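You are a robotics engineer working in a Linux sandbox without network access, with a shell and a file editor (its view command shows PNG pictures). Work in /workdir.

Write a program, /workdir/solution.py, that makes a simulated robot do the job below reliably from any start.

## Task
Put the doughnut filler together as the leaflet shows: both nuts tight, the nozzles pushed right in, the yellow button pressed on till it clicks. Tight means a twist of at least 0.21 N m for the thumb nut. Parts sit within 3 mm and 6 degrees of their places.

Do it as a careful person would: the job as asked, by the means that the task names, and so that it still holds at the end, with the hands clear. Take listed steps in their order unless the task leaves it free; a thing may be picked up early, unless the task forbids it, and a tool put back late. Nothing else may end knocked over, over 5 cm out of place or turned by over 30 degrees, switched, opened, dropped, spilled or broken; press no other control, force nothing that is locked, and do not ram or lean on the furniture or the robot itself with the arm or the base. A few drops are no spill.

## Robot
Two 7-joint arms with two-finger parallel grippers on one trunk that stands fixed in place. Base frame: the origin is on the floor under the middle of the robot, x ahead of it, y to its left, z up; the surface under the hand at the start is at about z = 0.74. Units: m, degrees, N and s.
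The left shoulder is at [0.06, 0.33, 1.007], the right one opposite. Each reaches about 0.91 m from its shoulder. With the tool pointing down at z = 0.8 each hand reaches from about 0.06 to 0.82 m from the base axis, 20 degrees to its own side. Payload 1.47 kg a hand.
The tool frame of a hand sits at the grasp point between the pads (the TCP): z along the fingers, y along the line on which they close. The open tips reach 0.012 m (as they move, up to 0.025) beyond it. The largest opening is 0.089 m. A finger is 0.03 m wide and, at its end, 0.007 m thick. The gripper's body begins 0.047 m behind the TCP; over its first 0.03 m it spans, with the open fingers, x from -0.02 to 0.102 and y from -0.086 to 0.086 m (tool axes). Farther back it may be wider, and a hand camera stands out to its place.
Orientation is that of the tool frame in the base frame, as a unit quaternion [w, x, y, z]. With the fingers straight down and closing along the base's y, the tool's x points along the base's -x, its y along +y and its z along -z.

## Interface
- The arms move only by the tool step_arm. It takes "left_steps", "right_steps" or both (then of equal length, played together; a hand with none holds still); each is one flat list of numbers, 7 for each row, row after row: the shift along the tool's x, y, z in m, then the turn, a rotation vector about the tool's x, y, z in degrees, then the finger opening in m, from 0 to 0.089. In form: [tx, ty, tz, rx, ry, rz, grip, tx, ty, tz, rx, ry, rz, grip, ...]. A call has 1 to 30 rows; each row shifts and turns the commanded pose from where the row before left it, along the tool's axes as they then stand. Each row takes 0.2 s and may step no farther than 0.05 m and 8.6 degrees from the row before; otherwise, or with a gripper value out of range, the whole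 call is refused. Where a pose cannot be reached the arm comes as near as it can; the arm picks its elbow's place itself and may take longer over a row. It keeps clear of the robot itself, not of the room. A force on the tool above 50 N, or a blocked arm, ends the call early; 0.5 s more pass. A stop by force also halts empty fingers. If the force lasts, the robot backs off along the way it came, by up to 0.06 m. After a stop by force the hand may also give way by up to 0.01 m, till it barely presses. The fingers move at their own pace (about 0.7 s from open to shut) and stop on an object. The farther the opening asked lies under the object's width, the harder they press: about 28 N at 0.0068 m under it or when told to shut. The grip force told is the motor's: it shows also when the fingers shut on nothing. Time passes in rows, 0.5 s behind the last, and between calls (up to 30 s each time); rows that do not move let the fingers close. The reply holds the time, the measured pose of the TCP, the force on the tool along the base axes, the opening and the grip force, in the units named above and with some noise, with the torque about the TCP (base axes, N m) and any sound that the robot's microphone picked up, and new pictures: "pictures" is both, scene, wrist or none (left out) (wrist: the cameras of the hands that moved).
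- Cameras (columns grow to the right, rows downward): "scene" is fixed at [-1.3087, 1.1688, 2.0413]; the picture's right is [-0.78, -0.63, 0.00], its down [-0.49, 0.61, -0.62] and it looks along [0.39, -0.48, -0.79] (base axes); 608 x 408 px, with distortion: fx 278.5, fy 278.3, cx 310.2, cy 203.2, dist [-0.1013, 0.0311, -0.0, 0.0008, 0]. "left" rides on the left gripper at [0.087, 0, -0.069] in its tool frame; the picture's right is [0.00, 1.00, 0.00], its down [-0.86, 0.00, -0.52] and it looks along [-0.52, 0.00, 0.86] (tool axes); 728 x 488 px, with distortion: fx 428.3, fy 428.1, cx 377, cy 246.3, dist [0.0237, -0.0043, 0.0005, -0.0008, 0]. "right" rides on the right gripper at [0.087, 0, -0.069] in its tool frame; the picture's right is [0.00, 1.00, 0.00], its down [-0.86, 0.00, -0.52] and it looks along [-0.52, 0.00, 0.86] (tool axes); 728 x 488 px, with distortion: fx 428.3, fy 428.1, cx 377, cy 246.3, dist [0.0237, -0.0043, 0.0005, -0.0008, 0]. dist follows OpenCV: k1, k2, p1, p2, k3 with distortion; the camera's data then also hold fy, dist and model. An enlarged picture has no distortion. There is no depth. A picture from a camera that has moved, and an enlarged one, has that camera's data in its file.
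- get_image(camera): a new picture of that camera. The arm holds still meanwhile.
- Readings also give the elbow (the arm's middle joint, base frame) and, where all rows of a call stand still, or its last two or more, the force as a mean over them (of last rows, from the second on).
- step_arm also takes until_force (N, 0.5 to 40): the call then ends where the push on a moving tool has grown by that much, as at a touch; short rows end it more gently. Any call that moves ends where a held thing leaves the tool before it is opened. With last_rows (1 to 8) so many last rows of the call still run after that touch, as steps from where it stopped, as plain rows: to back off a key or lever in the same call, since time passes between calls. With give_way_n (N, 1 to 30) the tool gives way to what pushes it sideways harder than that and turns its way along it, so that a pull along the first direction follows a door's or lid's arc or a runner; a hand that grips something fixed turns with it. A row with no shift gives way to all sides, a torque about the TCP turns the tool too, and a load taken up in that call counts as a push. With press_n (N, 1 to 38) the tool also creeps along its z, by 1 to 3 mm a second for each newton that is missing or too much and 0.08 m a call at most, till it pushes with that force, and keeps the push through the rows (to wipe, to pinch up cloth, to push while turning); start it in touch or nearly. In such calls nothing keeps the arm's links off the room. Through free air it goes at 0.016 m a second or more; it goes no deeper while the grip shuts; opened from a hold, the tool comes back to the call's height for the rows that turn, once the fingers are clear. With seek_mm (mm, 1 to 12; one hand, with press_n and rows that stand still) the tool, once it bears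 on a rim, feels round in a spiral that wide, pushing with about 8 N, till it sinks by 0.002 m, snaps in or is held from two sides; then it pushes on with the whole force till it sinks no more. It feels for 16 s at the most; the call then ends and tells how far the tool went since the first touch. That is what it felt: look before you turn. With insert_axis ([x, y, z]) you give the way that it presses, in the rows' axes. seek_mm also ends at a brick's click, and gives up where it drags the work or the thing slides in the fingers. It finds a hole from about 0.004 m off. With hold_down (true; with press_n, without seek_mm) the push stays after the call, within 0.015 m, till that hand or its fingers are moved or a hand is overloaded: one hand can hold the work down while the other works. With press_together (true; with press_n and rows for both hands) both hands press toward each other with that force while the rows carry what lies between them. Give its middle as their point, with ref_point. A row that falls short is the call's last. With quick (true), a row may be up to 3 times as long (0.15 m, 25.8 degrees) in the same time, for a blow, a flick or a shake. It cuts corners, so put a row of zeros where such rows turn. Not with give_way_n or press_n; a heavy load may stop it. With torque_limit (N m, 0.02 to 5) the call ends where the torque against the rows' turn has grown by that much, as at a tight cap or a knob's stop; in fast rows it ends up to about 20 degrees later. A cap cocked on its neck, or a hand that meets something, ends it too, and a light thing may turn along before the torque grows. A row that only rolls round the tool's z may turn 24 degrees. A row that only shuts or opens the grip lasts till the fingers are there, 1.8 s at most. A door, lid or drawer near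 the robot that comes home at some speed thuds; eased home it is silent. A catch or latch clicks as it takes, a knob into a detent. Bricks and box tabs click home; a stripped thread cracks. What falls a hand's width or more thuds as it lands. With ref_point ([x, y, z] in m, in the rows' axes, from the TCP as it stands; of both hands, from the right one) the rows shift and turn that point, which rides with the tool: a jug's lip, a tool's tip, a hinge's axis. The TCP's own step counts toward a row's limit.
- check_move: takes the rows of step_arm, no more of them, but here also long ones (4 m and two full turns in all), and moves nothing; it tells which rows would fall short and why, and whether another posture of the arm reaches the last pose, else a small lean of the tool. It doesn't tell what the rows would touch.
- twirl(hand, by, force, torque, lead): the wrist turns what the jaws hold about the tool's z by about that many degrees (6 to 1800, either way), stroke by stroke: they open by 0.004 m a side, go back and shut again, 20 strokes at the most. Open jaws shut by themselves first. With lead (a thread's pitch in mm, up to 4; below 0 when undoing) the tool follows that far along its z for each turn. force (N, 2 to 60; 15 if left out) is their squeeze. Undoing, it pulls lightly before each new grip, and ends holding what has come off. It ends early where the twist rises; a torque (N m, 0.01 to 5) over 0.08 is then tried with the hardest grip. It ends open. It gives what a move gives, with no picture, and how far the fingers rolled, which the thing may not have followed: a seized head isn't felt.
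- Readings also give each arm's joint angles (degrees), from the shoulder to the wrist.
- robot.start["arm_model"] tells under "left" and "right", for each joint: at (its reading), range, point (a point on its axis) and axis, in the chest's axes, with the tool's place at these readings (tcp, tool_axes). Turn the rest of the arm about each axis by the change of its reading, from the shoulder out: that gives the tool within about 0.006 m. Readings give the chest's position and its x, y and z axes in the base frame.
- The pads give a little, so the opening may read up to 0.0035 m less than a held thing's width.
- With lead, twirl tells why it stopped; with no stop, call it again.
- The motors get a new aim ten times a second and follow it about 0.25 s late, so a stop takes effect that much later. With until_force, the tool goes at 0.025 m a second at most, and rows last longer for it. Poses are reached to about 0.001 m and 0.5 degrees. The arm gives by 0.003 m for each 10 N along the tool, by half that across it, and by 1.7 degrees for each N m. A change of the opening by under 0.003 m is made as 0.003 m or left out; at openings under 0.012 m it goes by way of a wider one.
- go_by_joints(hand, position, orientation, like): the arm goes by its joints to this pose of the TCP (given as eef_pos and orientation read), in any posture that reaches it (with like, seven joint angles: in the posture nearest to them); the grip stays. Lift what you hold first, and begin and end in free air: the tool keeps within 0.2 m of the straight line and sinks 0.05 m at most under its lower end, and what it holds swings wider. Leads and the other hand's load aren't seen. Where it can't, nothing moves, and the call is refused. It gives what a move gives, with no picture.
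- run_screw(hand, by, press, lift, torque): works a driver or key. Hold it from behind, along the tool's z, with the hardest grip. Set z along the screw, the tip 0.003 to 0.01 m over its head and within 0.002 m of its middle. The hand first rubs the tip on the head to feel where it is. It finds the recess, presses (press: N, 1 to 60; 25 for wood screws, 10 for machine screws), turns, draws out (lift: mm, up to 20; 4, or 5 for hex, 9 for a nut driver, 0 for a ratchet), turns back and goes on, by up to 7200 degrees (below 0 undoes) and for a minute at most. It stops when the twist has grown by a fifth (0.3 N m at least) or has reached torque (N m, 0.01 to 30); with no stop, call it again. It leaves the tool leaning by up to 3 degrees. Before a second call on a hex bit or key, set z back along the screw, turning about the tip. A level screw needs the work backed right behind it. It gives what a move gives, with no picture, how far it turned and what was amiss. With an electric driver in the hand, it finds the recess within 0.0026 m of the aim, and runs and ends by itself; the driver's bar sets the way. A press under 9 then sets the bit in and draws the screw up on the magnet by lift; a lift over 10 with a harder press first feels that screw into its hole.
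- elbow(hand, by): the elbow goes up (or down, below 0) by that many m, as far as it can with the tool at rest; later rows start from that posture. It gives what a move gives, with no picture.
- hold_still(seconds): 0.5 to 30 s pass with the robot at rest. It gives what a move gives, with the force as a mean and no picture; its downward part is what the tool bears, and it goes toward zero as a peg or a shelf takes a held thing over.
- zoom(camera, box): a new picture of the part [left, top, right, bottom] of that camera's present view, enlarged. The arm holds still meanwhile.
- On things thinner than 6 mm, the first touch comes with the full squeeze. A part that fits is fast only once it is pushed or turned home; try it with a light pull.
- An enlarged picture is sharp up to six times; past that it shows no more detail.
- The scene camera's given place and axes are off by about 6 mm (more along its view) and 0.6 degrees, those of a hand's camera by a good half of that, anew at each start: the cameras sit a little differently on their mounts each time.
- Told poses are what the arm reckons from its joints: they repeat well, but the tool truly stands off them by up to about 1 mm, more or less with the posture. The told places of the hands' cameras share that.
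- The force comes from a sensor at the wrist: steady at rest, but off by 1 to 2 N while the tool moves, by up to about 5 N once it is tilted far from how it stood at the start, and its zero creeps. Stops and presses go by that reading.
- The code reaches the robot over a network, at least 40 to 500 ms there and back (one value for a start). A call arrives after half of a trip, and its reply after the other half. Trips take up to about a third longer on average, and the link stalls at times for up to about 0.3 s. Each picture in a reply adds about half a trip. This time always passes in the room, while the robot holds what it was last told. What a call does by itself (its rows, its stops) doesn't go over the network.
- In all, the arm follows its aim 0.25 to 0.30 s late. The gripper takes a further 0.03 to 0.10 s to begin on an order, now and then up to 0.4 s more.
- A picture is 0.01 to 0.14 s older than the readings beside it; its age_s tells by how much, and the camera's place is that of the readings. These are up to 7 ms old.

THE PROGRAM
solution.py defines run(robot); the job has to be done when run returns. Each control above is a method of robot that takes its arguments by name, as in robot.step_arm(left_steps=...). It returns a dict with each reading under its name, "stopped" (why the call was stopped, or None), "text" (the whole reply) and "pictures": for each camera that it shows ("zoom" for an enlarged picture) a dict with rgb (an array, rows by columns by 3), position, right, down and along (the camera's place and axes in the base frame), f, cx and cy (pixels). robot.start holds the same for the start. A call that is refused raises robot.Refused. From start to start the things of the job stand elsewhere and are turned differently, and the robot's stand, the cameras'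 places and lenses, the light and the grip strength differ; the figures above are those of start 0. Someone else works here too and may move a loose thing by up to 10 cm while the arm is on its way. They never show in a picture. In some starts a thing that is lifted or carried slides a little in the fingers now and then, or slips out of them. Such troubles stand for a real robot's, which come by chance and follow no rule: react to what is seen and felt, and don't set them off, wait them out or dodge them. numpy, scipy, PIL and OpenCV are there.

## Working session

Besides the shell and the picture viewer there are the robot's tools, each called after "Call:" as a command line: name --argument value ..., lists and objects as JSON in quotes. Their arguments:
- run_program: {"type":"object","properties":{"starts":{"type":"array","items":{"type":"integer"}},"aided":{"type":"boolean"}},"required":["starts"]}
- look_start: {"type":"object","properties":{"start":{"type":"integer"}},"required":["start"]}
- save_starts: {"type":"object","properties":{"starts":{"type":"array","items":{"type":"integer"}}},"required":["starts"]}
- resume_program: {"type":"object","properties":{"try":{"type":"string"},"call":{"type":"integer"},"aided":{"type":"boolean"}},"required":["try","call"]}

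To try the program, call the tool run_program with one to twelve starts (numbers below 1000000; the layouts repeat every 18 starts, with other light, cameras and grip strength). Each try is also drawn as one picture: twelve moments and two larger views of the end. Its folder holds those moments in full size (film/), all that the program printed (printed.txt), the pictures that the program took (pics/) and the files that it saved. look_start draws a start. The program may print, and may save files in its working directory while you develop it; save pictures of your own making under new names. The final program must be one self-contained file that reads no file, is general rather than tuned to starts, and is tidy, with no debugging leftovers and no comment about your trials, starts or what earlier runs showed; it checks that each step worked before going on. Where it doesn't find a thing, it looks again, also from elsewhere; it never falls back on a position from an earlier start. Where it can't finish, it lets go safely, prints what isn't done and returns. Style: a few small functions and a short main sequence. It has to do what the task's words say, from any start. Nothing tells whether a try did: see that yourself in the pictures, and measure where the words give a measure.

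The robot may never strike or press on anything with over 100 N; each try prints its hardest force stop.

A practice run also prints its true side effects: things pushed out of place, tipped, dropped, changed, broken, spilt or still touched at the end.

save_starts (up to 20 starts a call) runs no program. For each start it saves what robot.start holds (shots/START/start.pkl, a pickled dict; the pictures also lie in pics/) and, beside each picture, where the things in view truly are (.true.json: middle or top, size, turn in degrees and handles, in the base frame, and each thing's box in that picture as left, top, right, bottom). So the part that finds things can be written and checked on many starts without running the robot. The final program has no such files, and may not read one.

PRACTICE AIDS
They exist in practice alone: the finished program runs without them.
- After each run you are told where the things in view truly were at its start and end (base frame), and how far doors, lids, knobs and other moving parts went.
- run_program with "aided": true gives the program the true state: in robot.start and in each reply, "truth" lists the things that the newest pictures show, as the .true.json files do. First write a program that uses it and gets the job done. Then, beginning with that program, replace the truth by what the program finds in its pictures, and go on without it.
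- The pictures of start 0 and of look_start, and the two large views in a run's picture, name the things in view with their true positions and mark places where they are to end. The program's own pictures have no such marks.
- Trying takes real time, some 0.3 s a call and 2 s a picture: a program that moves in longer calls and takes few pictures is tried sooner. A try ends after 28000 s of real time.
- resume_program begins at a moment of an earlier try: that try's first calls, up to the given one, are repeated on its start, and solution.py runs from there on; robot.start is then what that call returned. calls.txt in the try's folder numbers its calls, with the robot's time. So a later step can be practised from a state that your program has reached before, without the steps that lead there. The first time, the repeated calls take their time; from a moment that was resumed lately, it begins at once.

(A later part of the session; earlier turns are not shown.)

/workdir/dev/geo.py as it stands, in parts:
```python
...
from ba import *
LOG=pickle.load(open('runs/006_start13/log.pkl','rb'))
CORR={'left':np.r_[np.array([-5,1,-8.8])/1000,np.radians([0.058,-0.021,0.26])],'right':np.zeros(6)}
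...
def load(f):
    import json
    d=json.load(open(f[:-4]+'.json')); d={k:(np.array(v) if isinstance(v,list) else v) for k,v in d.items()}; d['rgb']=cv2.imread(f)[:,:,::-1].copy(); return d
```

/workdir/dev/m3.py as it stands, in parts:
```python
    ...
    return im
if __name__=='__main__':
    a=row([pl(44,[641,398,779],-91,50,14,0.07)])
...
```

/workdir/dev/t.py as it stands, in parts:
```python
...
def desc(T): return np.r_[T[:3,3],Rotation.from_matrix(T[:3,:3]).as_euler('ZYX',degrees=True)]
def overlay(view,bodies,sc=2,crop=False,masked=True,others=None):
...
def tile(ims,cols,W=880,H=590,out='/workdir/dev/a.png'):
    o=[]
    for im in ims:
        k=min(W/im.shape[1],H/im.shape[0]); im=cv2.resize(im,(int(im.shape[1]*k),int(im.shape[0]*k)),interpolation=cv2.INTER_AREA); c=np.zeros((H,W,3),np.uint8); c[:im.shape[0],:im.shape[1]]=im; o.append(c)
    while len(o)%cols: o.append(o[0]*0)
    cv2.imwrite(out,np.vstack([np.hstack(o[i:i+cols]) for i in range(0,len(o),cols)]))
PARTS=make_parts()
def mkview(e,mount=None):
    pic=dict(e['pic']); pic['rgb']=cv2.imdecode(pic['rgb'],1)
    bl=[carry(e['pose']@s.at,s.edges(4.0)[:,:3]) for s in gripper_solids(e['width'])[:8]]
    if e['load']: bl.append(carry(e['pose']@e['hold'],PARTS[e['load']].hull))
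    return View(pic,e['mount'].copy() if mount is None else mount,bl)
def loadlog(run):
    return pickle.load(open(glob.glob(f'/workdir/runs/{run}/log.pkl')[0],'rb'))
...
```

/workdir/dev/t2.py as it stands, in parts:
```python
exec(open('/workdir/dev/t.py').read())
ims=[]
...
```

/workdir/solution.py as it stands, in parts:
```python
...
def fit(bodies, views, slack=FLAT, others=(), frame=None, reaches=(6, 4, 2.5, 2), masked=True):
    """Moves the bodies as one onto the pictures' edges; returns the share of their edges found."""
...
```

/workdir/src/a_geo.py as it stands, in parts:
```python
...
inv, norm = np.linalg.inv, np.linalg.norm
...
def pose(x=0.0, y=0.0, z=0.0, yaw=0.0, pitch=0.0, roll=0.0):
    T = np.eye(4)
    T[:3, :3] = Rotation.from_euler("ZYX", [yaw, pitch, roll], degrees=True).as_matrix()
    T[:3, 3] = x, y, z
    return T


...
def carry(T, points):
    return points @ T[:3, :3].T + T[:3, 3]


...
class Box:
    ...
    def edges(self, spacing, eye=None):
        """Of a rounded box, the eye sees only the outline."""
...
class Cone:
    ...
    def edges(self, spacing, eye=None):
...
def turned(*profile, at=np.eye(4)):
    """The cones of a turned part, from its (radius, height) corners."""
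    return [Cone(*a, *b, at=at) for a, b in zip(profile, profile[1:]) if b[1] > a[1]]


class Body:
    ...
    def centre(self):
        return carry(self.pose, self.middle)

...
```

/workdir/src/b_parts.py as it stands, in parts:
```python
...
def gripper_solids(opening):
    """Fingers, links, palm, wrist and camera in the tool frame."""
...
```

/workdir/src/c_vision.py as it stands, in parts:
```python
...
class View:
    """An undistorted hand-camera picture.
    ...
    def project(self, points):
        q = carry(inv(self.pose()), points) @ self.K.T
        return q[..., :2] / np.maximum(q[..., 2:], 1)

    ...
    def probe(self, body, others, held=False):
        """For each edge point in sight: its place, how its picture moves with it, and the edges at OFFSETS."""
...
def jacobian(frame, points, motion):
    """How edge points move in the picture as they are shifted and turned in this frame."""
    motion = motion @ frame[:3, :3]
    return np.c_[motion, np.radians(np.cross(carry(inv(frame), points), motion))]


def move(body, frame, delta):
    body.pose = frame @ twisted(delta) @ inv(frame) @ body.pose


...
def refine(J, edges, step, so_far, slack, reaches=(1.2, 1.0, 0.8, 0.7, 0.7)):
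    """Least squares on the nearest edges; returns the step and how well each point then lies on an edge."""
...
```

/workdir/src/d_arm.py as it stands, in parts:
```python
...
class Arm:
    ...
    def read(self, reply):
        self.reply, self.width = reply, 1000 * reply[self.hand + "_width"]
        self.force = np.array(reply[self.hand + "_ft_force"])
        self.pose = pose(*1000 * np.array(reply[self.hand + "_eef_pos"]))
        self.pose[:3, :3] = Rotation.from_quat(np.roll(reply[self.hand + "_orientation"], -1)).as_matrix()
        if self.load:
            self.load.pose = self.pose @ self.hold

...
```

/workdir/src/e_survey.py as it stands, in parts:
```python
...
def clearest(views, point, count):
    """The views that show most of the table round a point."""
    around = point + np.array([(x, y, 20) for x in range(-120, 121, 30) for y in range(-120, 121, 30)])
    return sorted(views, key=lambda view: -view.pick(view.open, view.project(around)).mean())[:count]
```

View /workdir/dev/a.png

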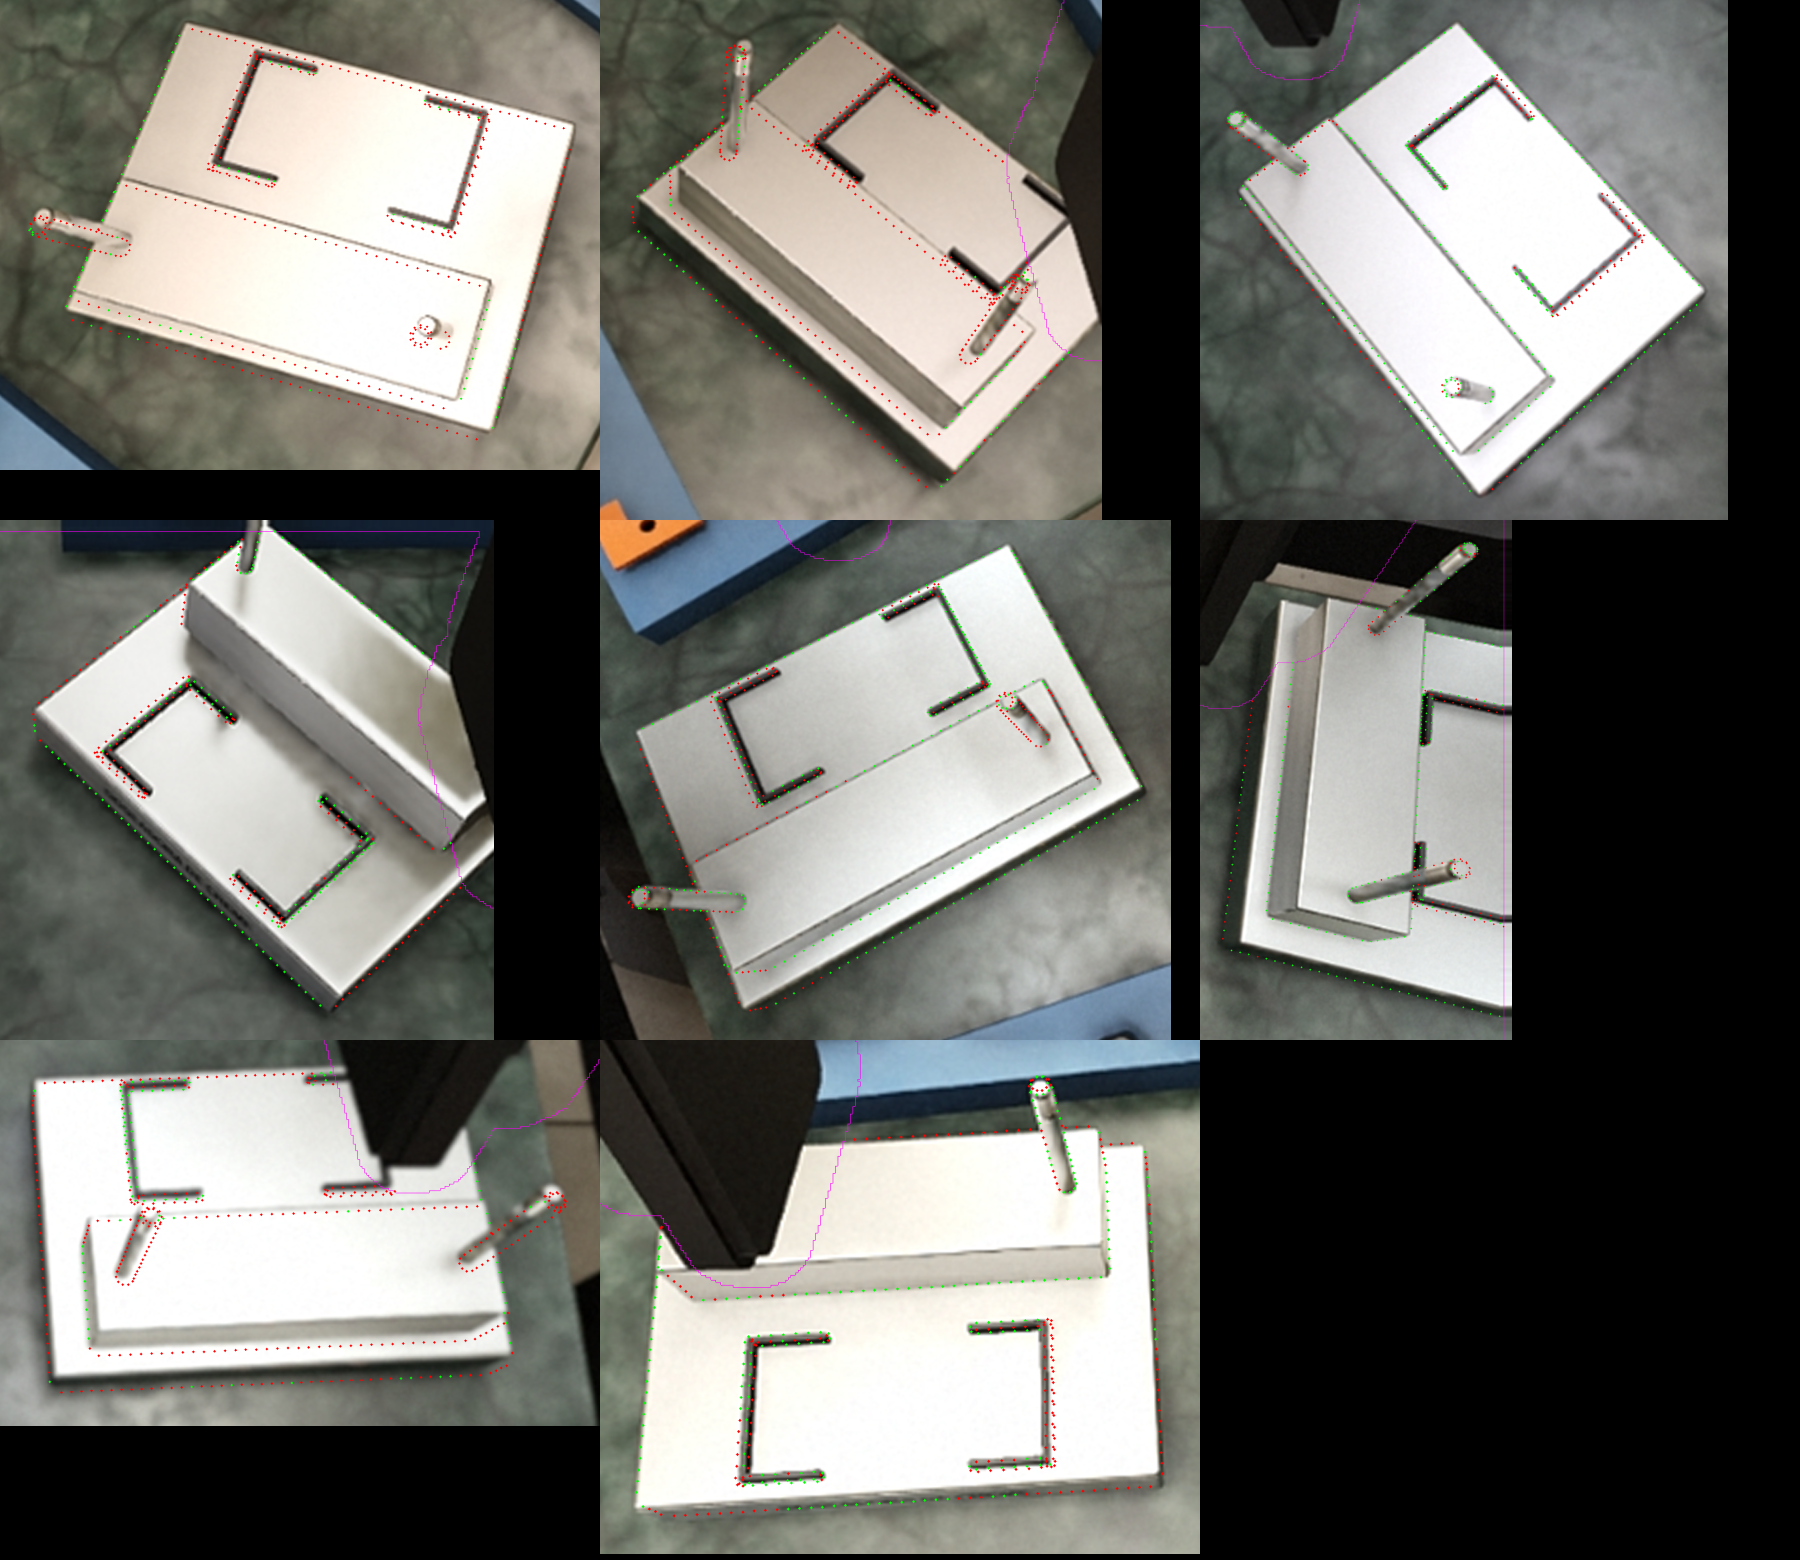

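```bash
cd /workdir; cat > dev/t3.py <<'EOF'
exec(open('/workdir/dev/t.py').read())
L=pickle.load(open('runs/006_start13/log.pkl','rb'))
mount=np.array([-4.6,1.6,-9.6,0.1,-0.05,0.28])
def V(e):
    pic=dict(e['pic']); pic.setdefault('fy',pic['f']); pic.setdefault('dist',np.zeros(5))
    T=pose(*e['p']*1000); T[:3,:3]=e['R']
    v=View(pic,mount,[] if e['zoom'] else [carry(T@s.at,s.edges(4.0)[:,:3]) for s in gripper_solids(89)[:8]]); return v
views=[V(e) for e in L[:9]]
def pl(v,T,W,H,res,st=5):
    X,Y=np.meshgrid(np.arange(-W,W,res),np.arange(H,-H,-res)); uv=v.project(carry(T,np.stack([X,Y,0*X],-1))).astype(np.float32)
    im=cv2.remap(v.rgb,uv,None,cv2.INTER_CUBIC)[:,:,::-1].copy()
    for y in range(-int(H),int(H)):
        for x in range(-int(W),int(W)):
            if x%st==0 and y%st==0: cv2.circle(im,(int((x+W)/res),int((H-y)/res)),1 if (x%20 or y%20) else 2,(0,0,255) if (x%20 or y%20) else (255,0,0),-1)
    return im
if __name__=='__main__':
    b=PARTS['base']; b.pose=pose(451,-6,740,-89)
    tile([overlay(v,[b],3,True) for v in views],3,620,480)
    print([v.pose()[:3,3] for v in views])
EOF
python3 dev/t3.py
```

```text
[array([ 278.53,  -10.39, 1081.36]), array([ 436.86,  -10.47, 1098.39]), array([ 436.86,  -10.47, 1098.39]), array([ 436.86,  -10.37, 1098.39]), array([ 368.81,  128.19, 1055.64]), array([ 427.51,  141.19, 1055.26]), array([ 427.72,  143.85, 1051.61]), array([213.71,  76.6 , 930.78]), array([213.71,  76.7 , 930.78])]
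```

View /workdir/dev/a.png

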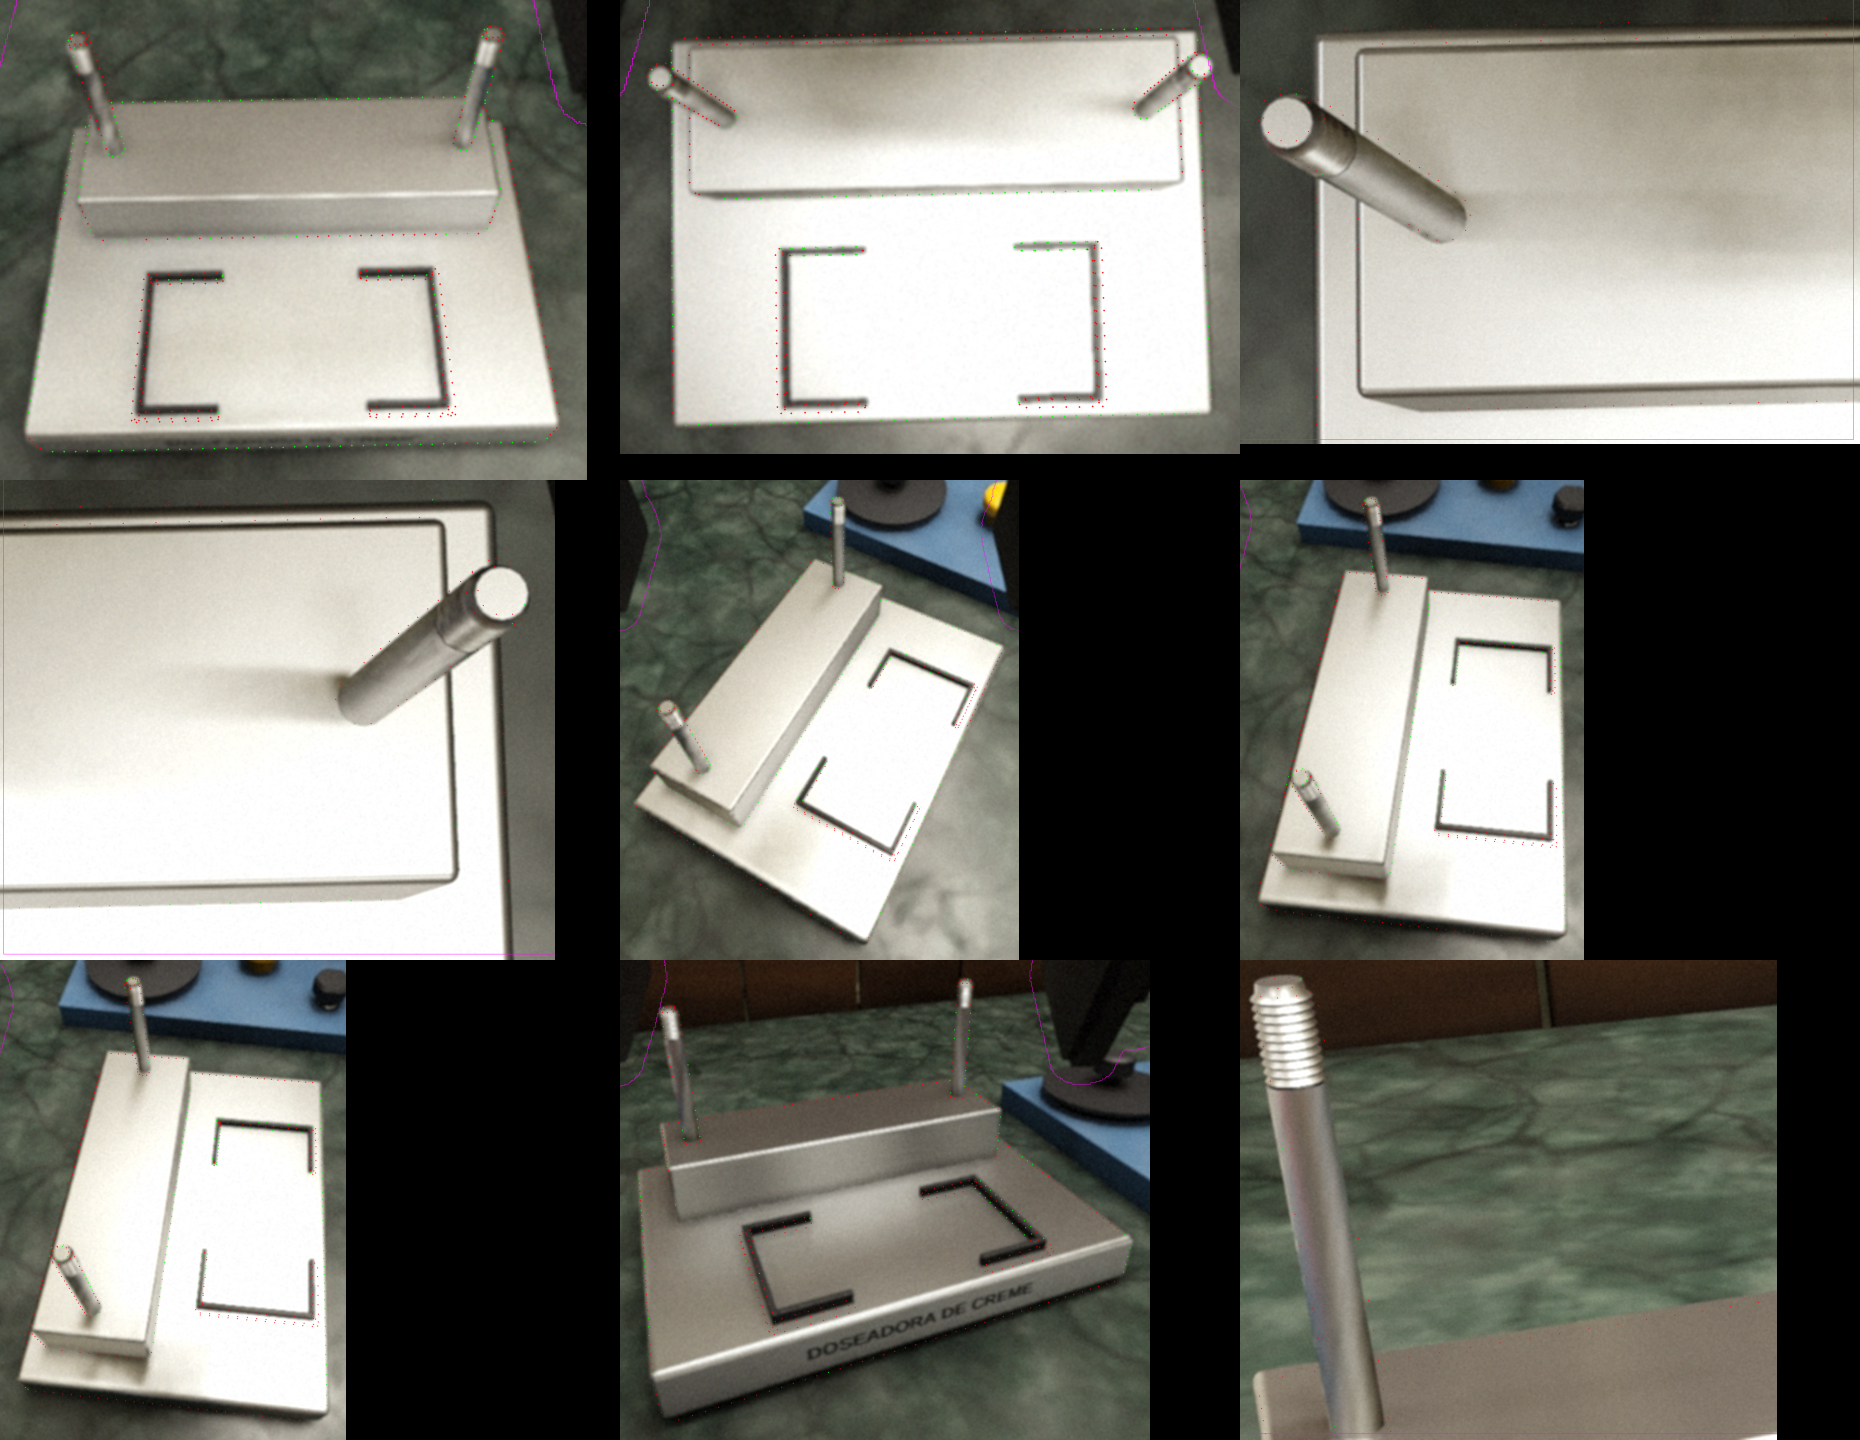

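```bash
cd /workdir; cat > dev/dims.py <<'EOF'
def fit_dims(build,D,groups,fixed=(),reaches=(2.5,2,1.5,1,1,0.8,0.8),spacing=2.5,free=np.array([1,1,1,.05,.05,.3]),held=False):
    """groups: list of [view,pose]; each has its own small pose correction"""
    D=dict(D); names=[k for k in D if k not in fixed]; n=len(names); tot=np.zeros(n+6*len(groups))
    for reach in reaches:
        body=Body(build(D),spacing=spacing); alts=[Body(build({**D,k:D[k]+1e-4}),spacing=spacing) for k in names]; Js=[];Es=[]
        for j,g in enumerate(groups):
            v=g[0]; body.pose=g[1]; P,m,E=v.probe(body,g[2] if len(g)>2 else (),held)
            if not len(P): continue
            eye=carry(inv(g[1]),v.pose()[:3,3]); A=carry(g[1],body.edges(spacing,eye)[:,:3])
            from scipy.spatial import cKDTree
            idx=cKDTree(A).query(P)[1]; J=np.zeros((len(P),len(tot)))
            for i,b in enumerate(alts):
                B=carry(g[1],b.edges(spacing,eye)[:,:3])
                if len(B)==len(A): J[:,i]=((B-A)[idx]*m).sum(1)/1e-4
            J[:,n+6*j:n+6*j+6]=jacobian(pose(*body.centre()),P,m); Js.append(J); Es.append(E)
        J=np.vstack(Js); slack=np.r_[np.full(n,3.),np.tile(free,len(groups))]
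        step,w=refine(J,np.vstack(Es),np.zeros(len(tot)),tot,slack,(reach,)*4); tot+=step
        for i,k in enumerate(names): D[k]+=step[i]
        for j,g in enumerate(groups): body.pose=g[1]; move(body,pose(*body.centre()),step[n+6*j:n+6*j+6]); g[1]=body.pose
    print({k:round(float(v),2) for k,v in D.items()},round(w.mean(),3)); return D,body
EOF
cat > dev/t4.py <<'EOF'
__name__='x'
exec(open('/workdir/dev/t3.py').read()); exec(open('dev/dims.py').read())
def base(d):
    s=[Box(d['L'],d['W'],0,d['h1'],rounding=d['r1']),Box(d['l'],d['w'],d['h1']-2,d['h2'],pose(0,d['py']),d['r2'])]
    for side in (-1,1):
        s+=turned((d['sr'],d['h2']),(d['sr'],d['h3']-d['ch']),(d['tr'],d['h3']),at=pose(side*d['sx'],d['sy']))
        s.append(Box(d['ft'],d['fw'],d['h1'],d['fh'],pose(side*(d['fl']-d['ft'])/2,d['fy'])))
        x0,x1=d['gap'],d['fl']/2-d['ft']
        s+=[Box(x1-x0,d['ft'],d['h1'],d['fh'],pose(side*(x0+x1)/2,d['fy']+y*(d['fw']-d['ft'])/2)) for y in (-1,1)]
    return s
D=dict(L=220,W=160,h1=26,r1=3,l=184,w=56,h2=58,py=40,r2=1.5,sr=4,h3=127,ch=1.5,tr=3.05,sx=78,sy=40,ft=3,fw=65,fh=30,fl=129,fy=-40,gap=30)
G=[[v,pose(451,-6,740,-89)] for v in views if v.K[0,0]<1000]
D1,b=fit_dims(base,D,G,fixed=('h3','L','W'))
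for s,T in ((8,pose(644,91,740,-48)),(4,pose(606,436,740,15)),(1,pose(376,-289,740,179)),(11,pose(399,1,740,3))):
    LL=loadlog(f'010_start{s}'); M={4:([2.7,2.6,1.1,.3,-.2,.05],[2.85,.75,.24,.15,.18,.11]),8:([1,.2,-1,.4,.1,.15],[.6,-3.6,.9,.38,.08,.08]),1:([-2,-.1,4.4,-.2,.18,.13],[-7,-1.3,4,.28,-.1,.2]),11:([.45,.5,-2.5,-.04,-.21,-.05],[-.4,1.3,2,-.38,-.1,.05])}[s]
    for v in clearest([mkview(e,np.array(M[e['hand']=='right'])) for e in LL],T[:3,3],4):
        b.pose=T; q=fit([b],[v],np.array([2,2,1,0,0,.5])); print(s,round(q,2),desc(b.pose)); G.append([v,b.pose])
D2,b=fit_dims(base,D1,G,fixed=('h3','L','W'))
ims=[]
for g in G[:3]+G[5:7]+G[10:11]: b.pose=g[1]; ims.append(overlay(g[0],[b],4,True))
tile(ims,3,620,480)
EOF
python3 dev/t4.py
```

```text
{'L': 220.0, 'W': 160.0, 'h1': 27.98, 'r1': 5.38, 'l': 182.82, 'w': 54.86, 'h2': 58.69, 'py': 39.99, 'r2': 0.11, 'sr': 3.91, 'h3': 127.0, 'ch': 2.03, 'tr': 2.98, 'sx': 79.17, 'sy': 40.8, 'ft': 3.54, 'fw': 65.31, 'fh': 27.93, 'fl': 130.11, 'fy': -40.39, 'gap': 30.09} 0.693
8 0.75 [644.63  88.55 735.58 -47.64  -0.    -0.  ]
8 0.75 [645.26  90.96 738.62 -47.84  -0.    -0.  ]
8 0.62 [644.78  84.75 737.09 -48.15  -0.    -0.  ]
8 0.73 [642.67  88.66 738.99 -47.6    0.     0.  ]
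4 0.81 [608.07 434.5  737.32  14.62  -0.     0.  ]
4 0.6 [607.99 432.23 738.02  14.56  -0.    -0.  ]
4 0.7 [607.58 437.79 740.39  14.73   0.     0.  ]
4 0.57 [607.05 438.28 739.8   14.82   0.     0.  ]
1 0.68 [ 374.36 -287.06  737.59  179.43   -0.      0.  ]
1 0.52 [ 374.67 -288.18  739.81  179.41    0.      0.  ]
1 0.76 [ 377.64 -291.22  739.13  179.67   -0.     -0.  ]
1 0.63 [ 373.9  -290.35  737.6   179.5     0.      0.  ]
11 0.63 [399.99   0.54 739.98   3.3   -0.     0.  ]
11 0.73 [397.88   2.31 738.45   3.29   0.     0.  ]
11 0.49 [400.85   1.09 741.27   3.41  -0.    -0.  ]
11 0.64 [400.27  -1.58 739.06   3.43   0.     0.  ]
{'L': 220.0, 'W': 160.0, 'h1': 28.36, 'r1': 5.63, 'l': 182.86, 'w': 55.17, 'h2': 58.83, 'py': 39.76, 'r2': 0.08, 'sr': 3.81, 'h3': 127.0, 'ch': 1.41, 'tr': 2.91, 'sx': 78.92, 'sy': 40.52, 'ft': 3.79, 'fw': 65.4, 'fh': 28.42, 'fl': 130.14, 'fy': -40.51, 'gap': 30.14} 0.707
```

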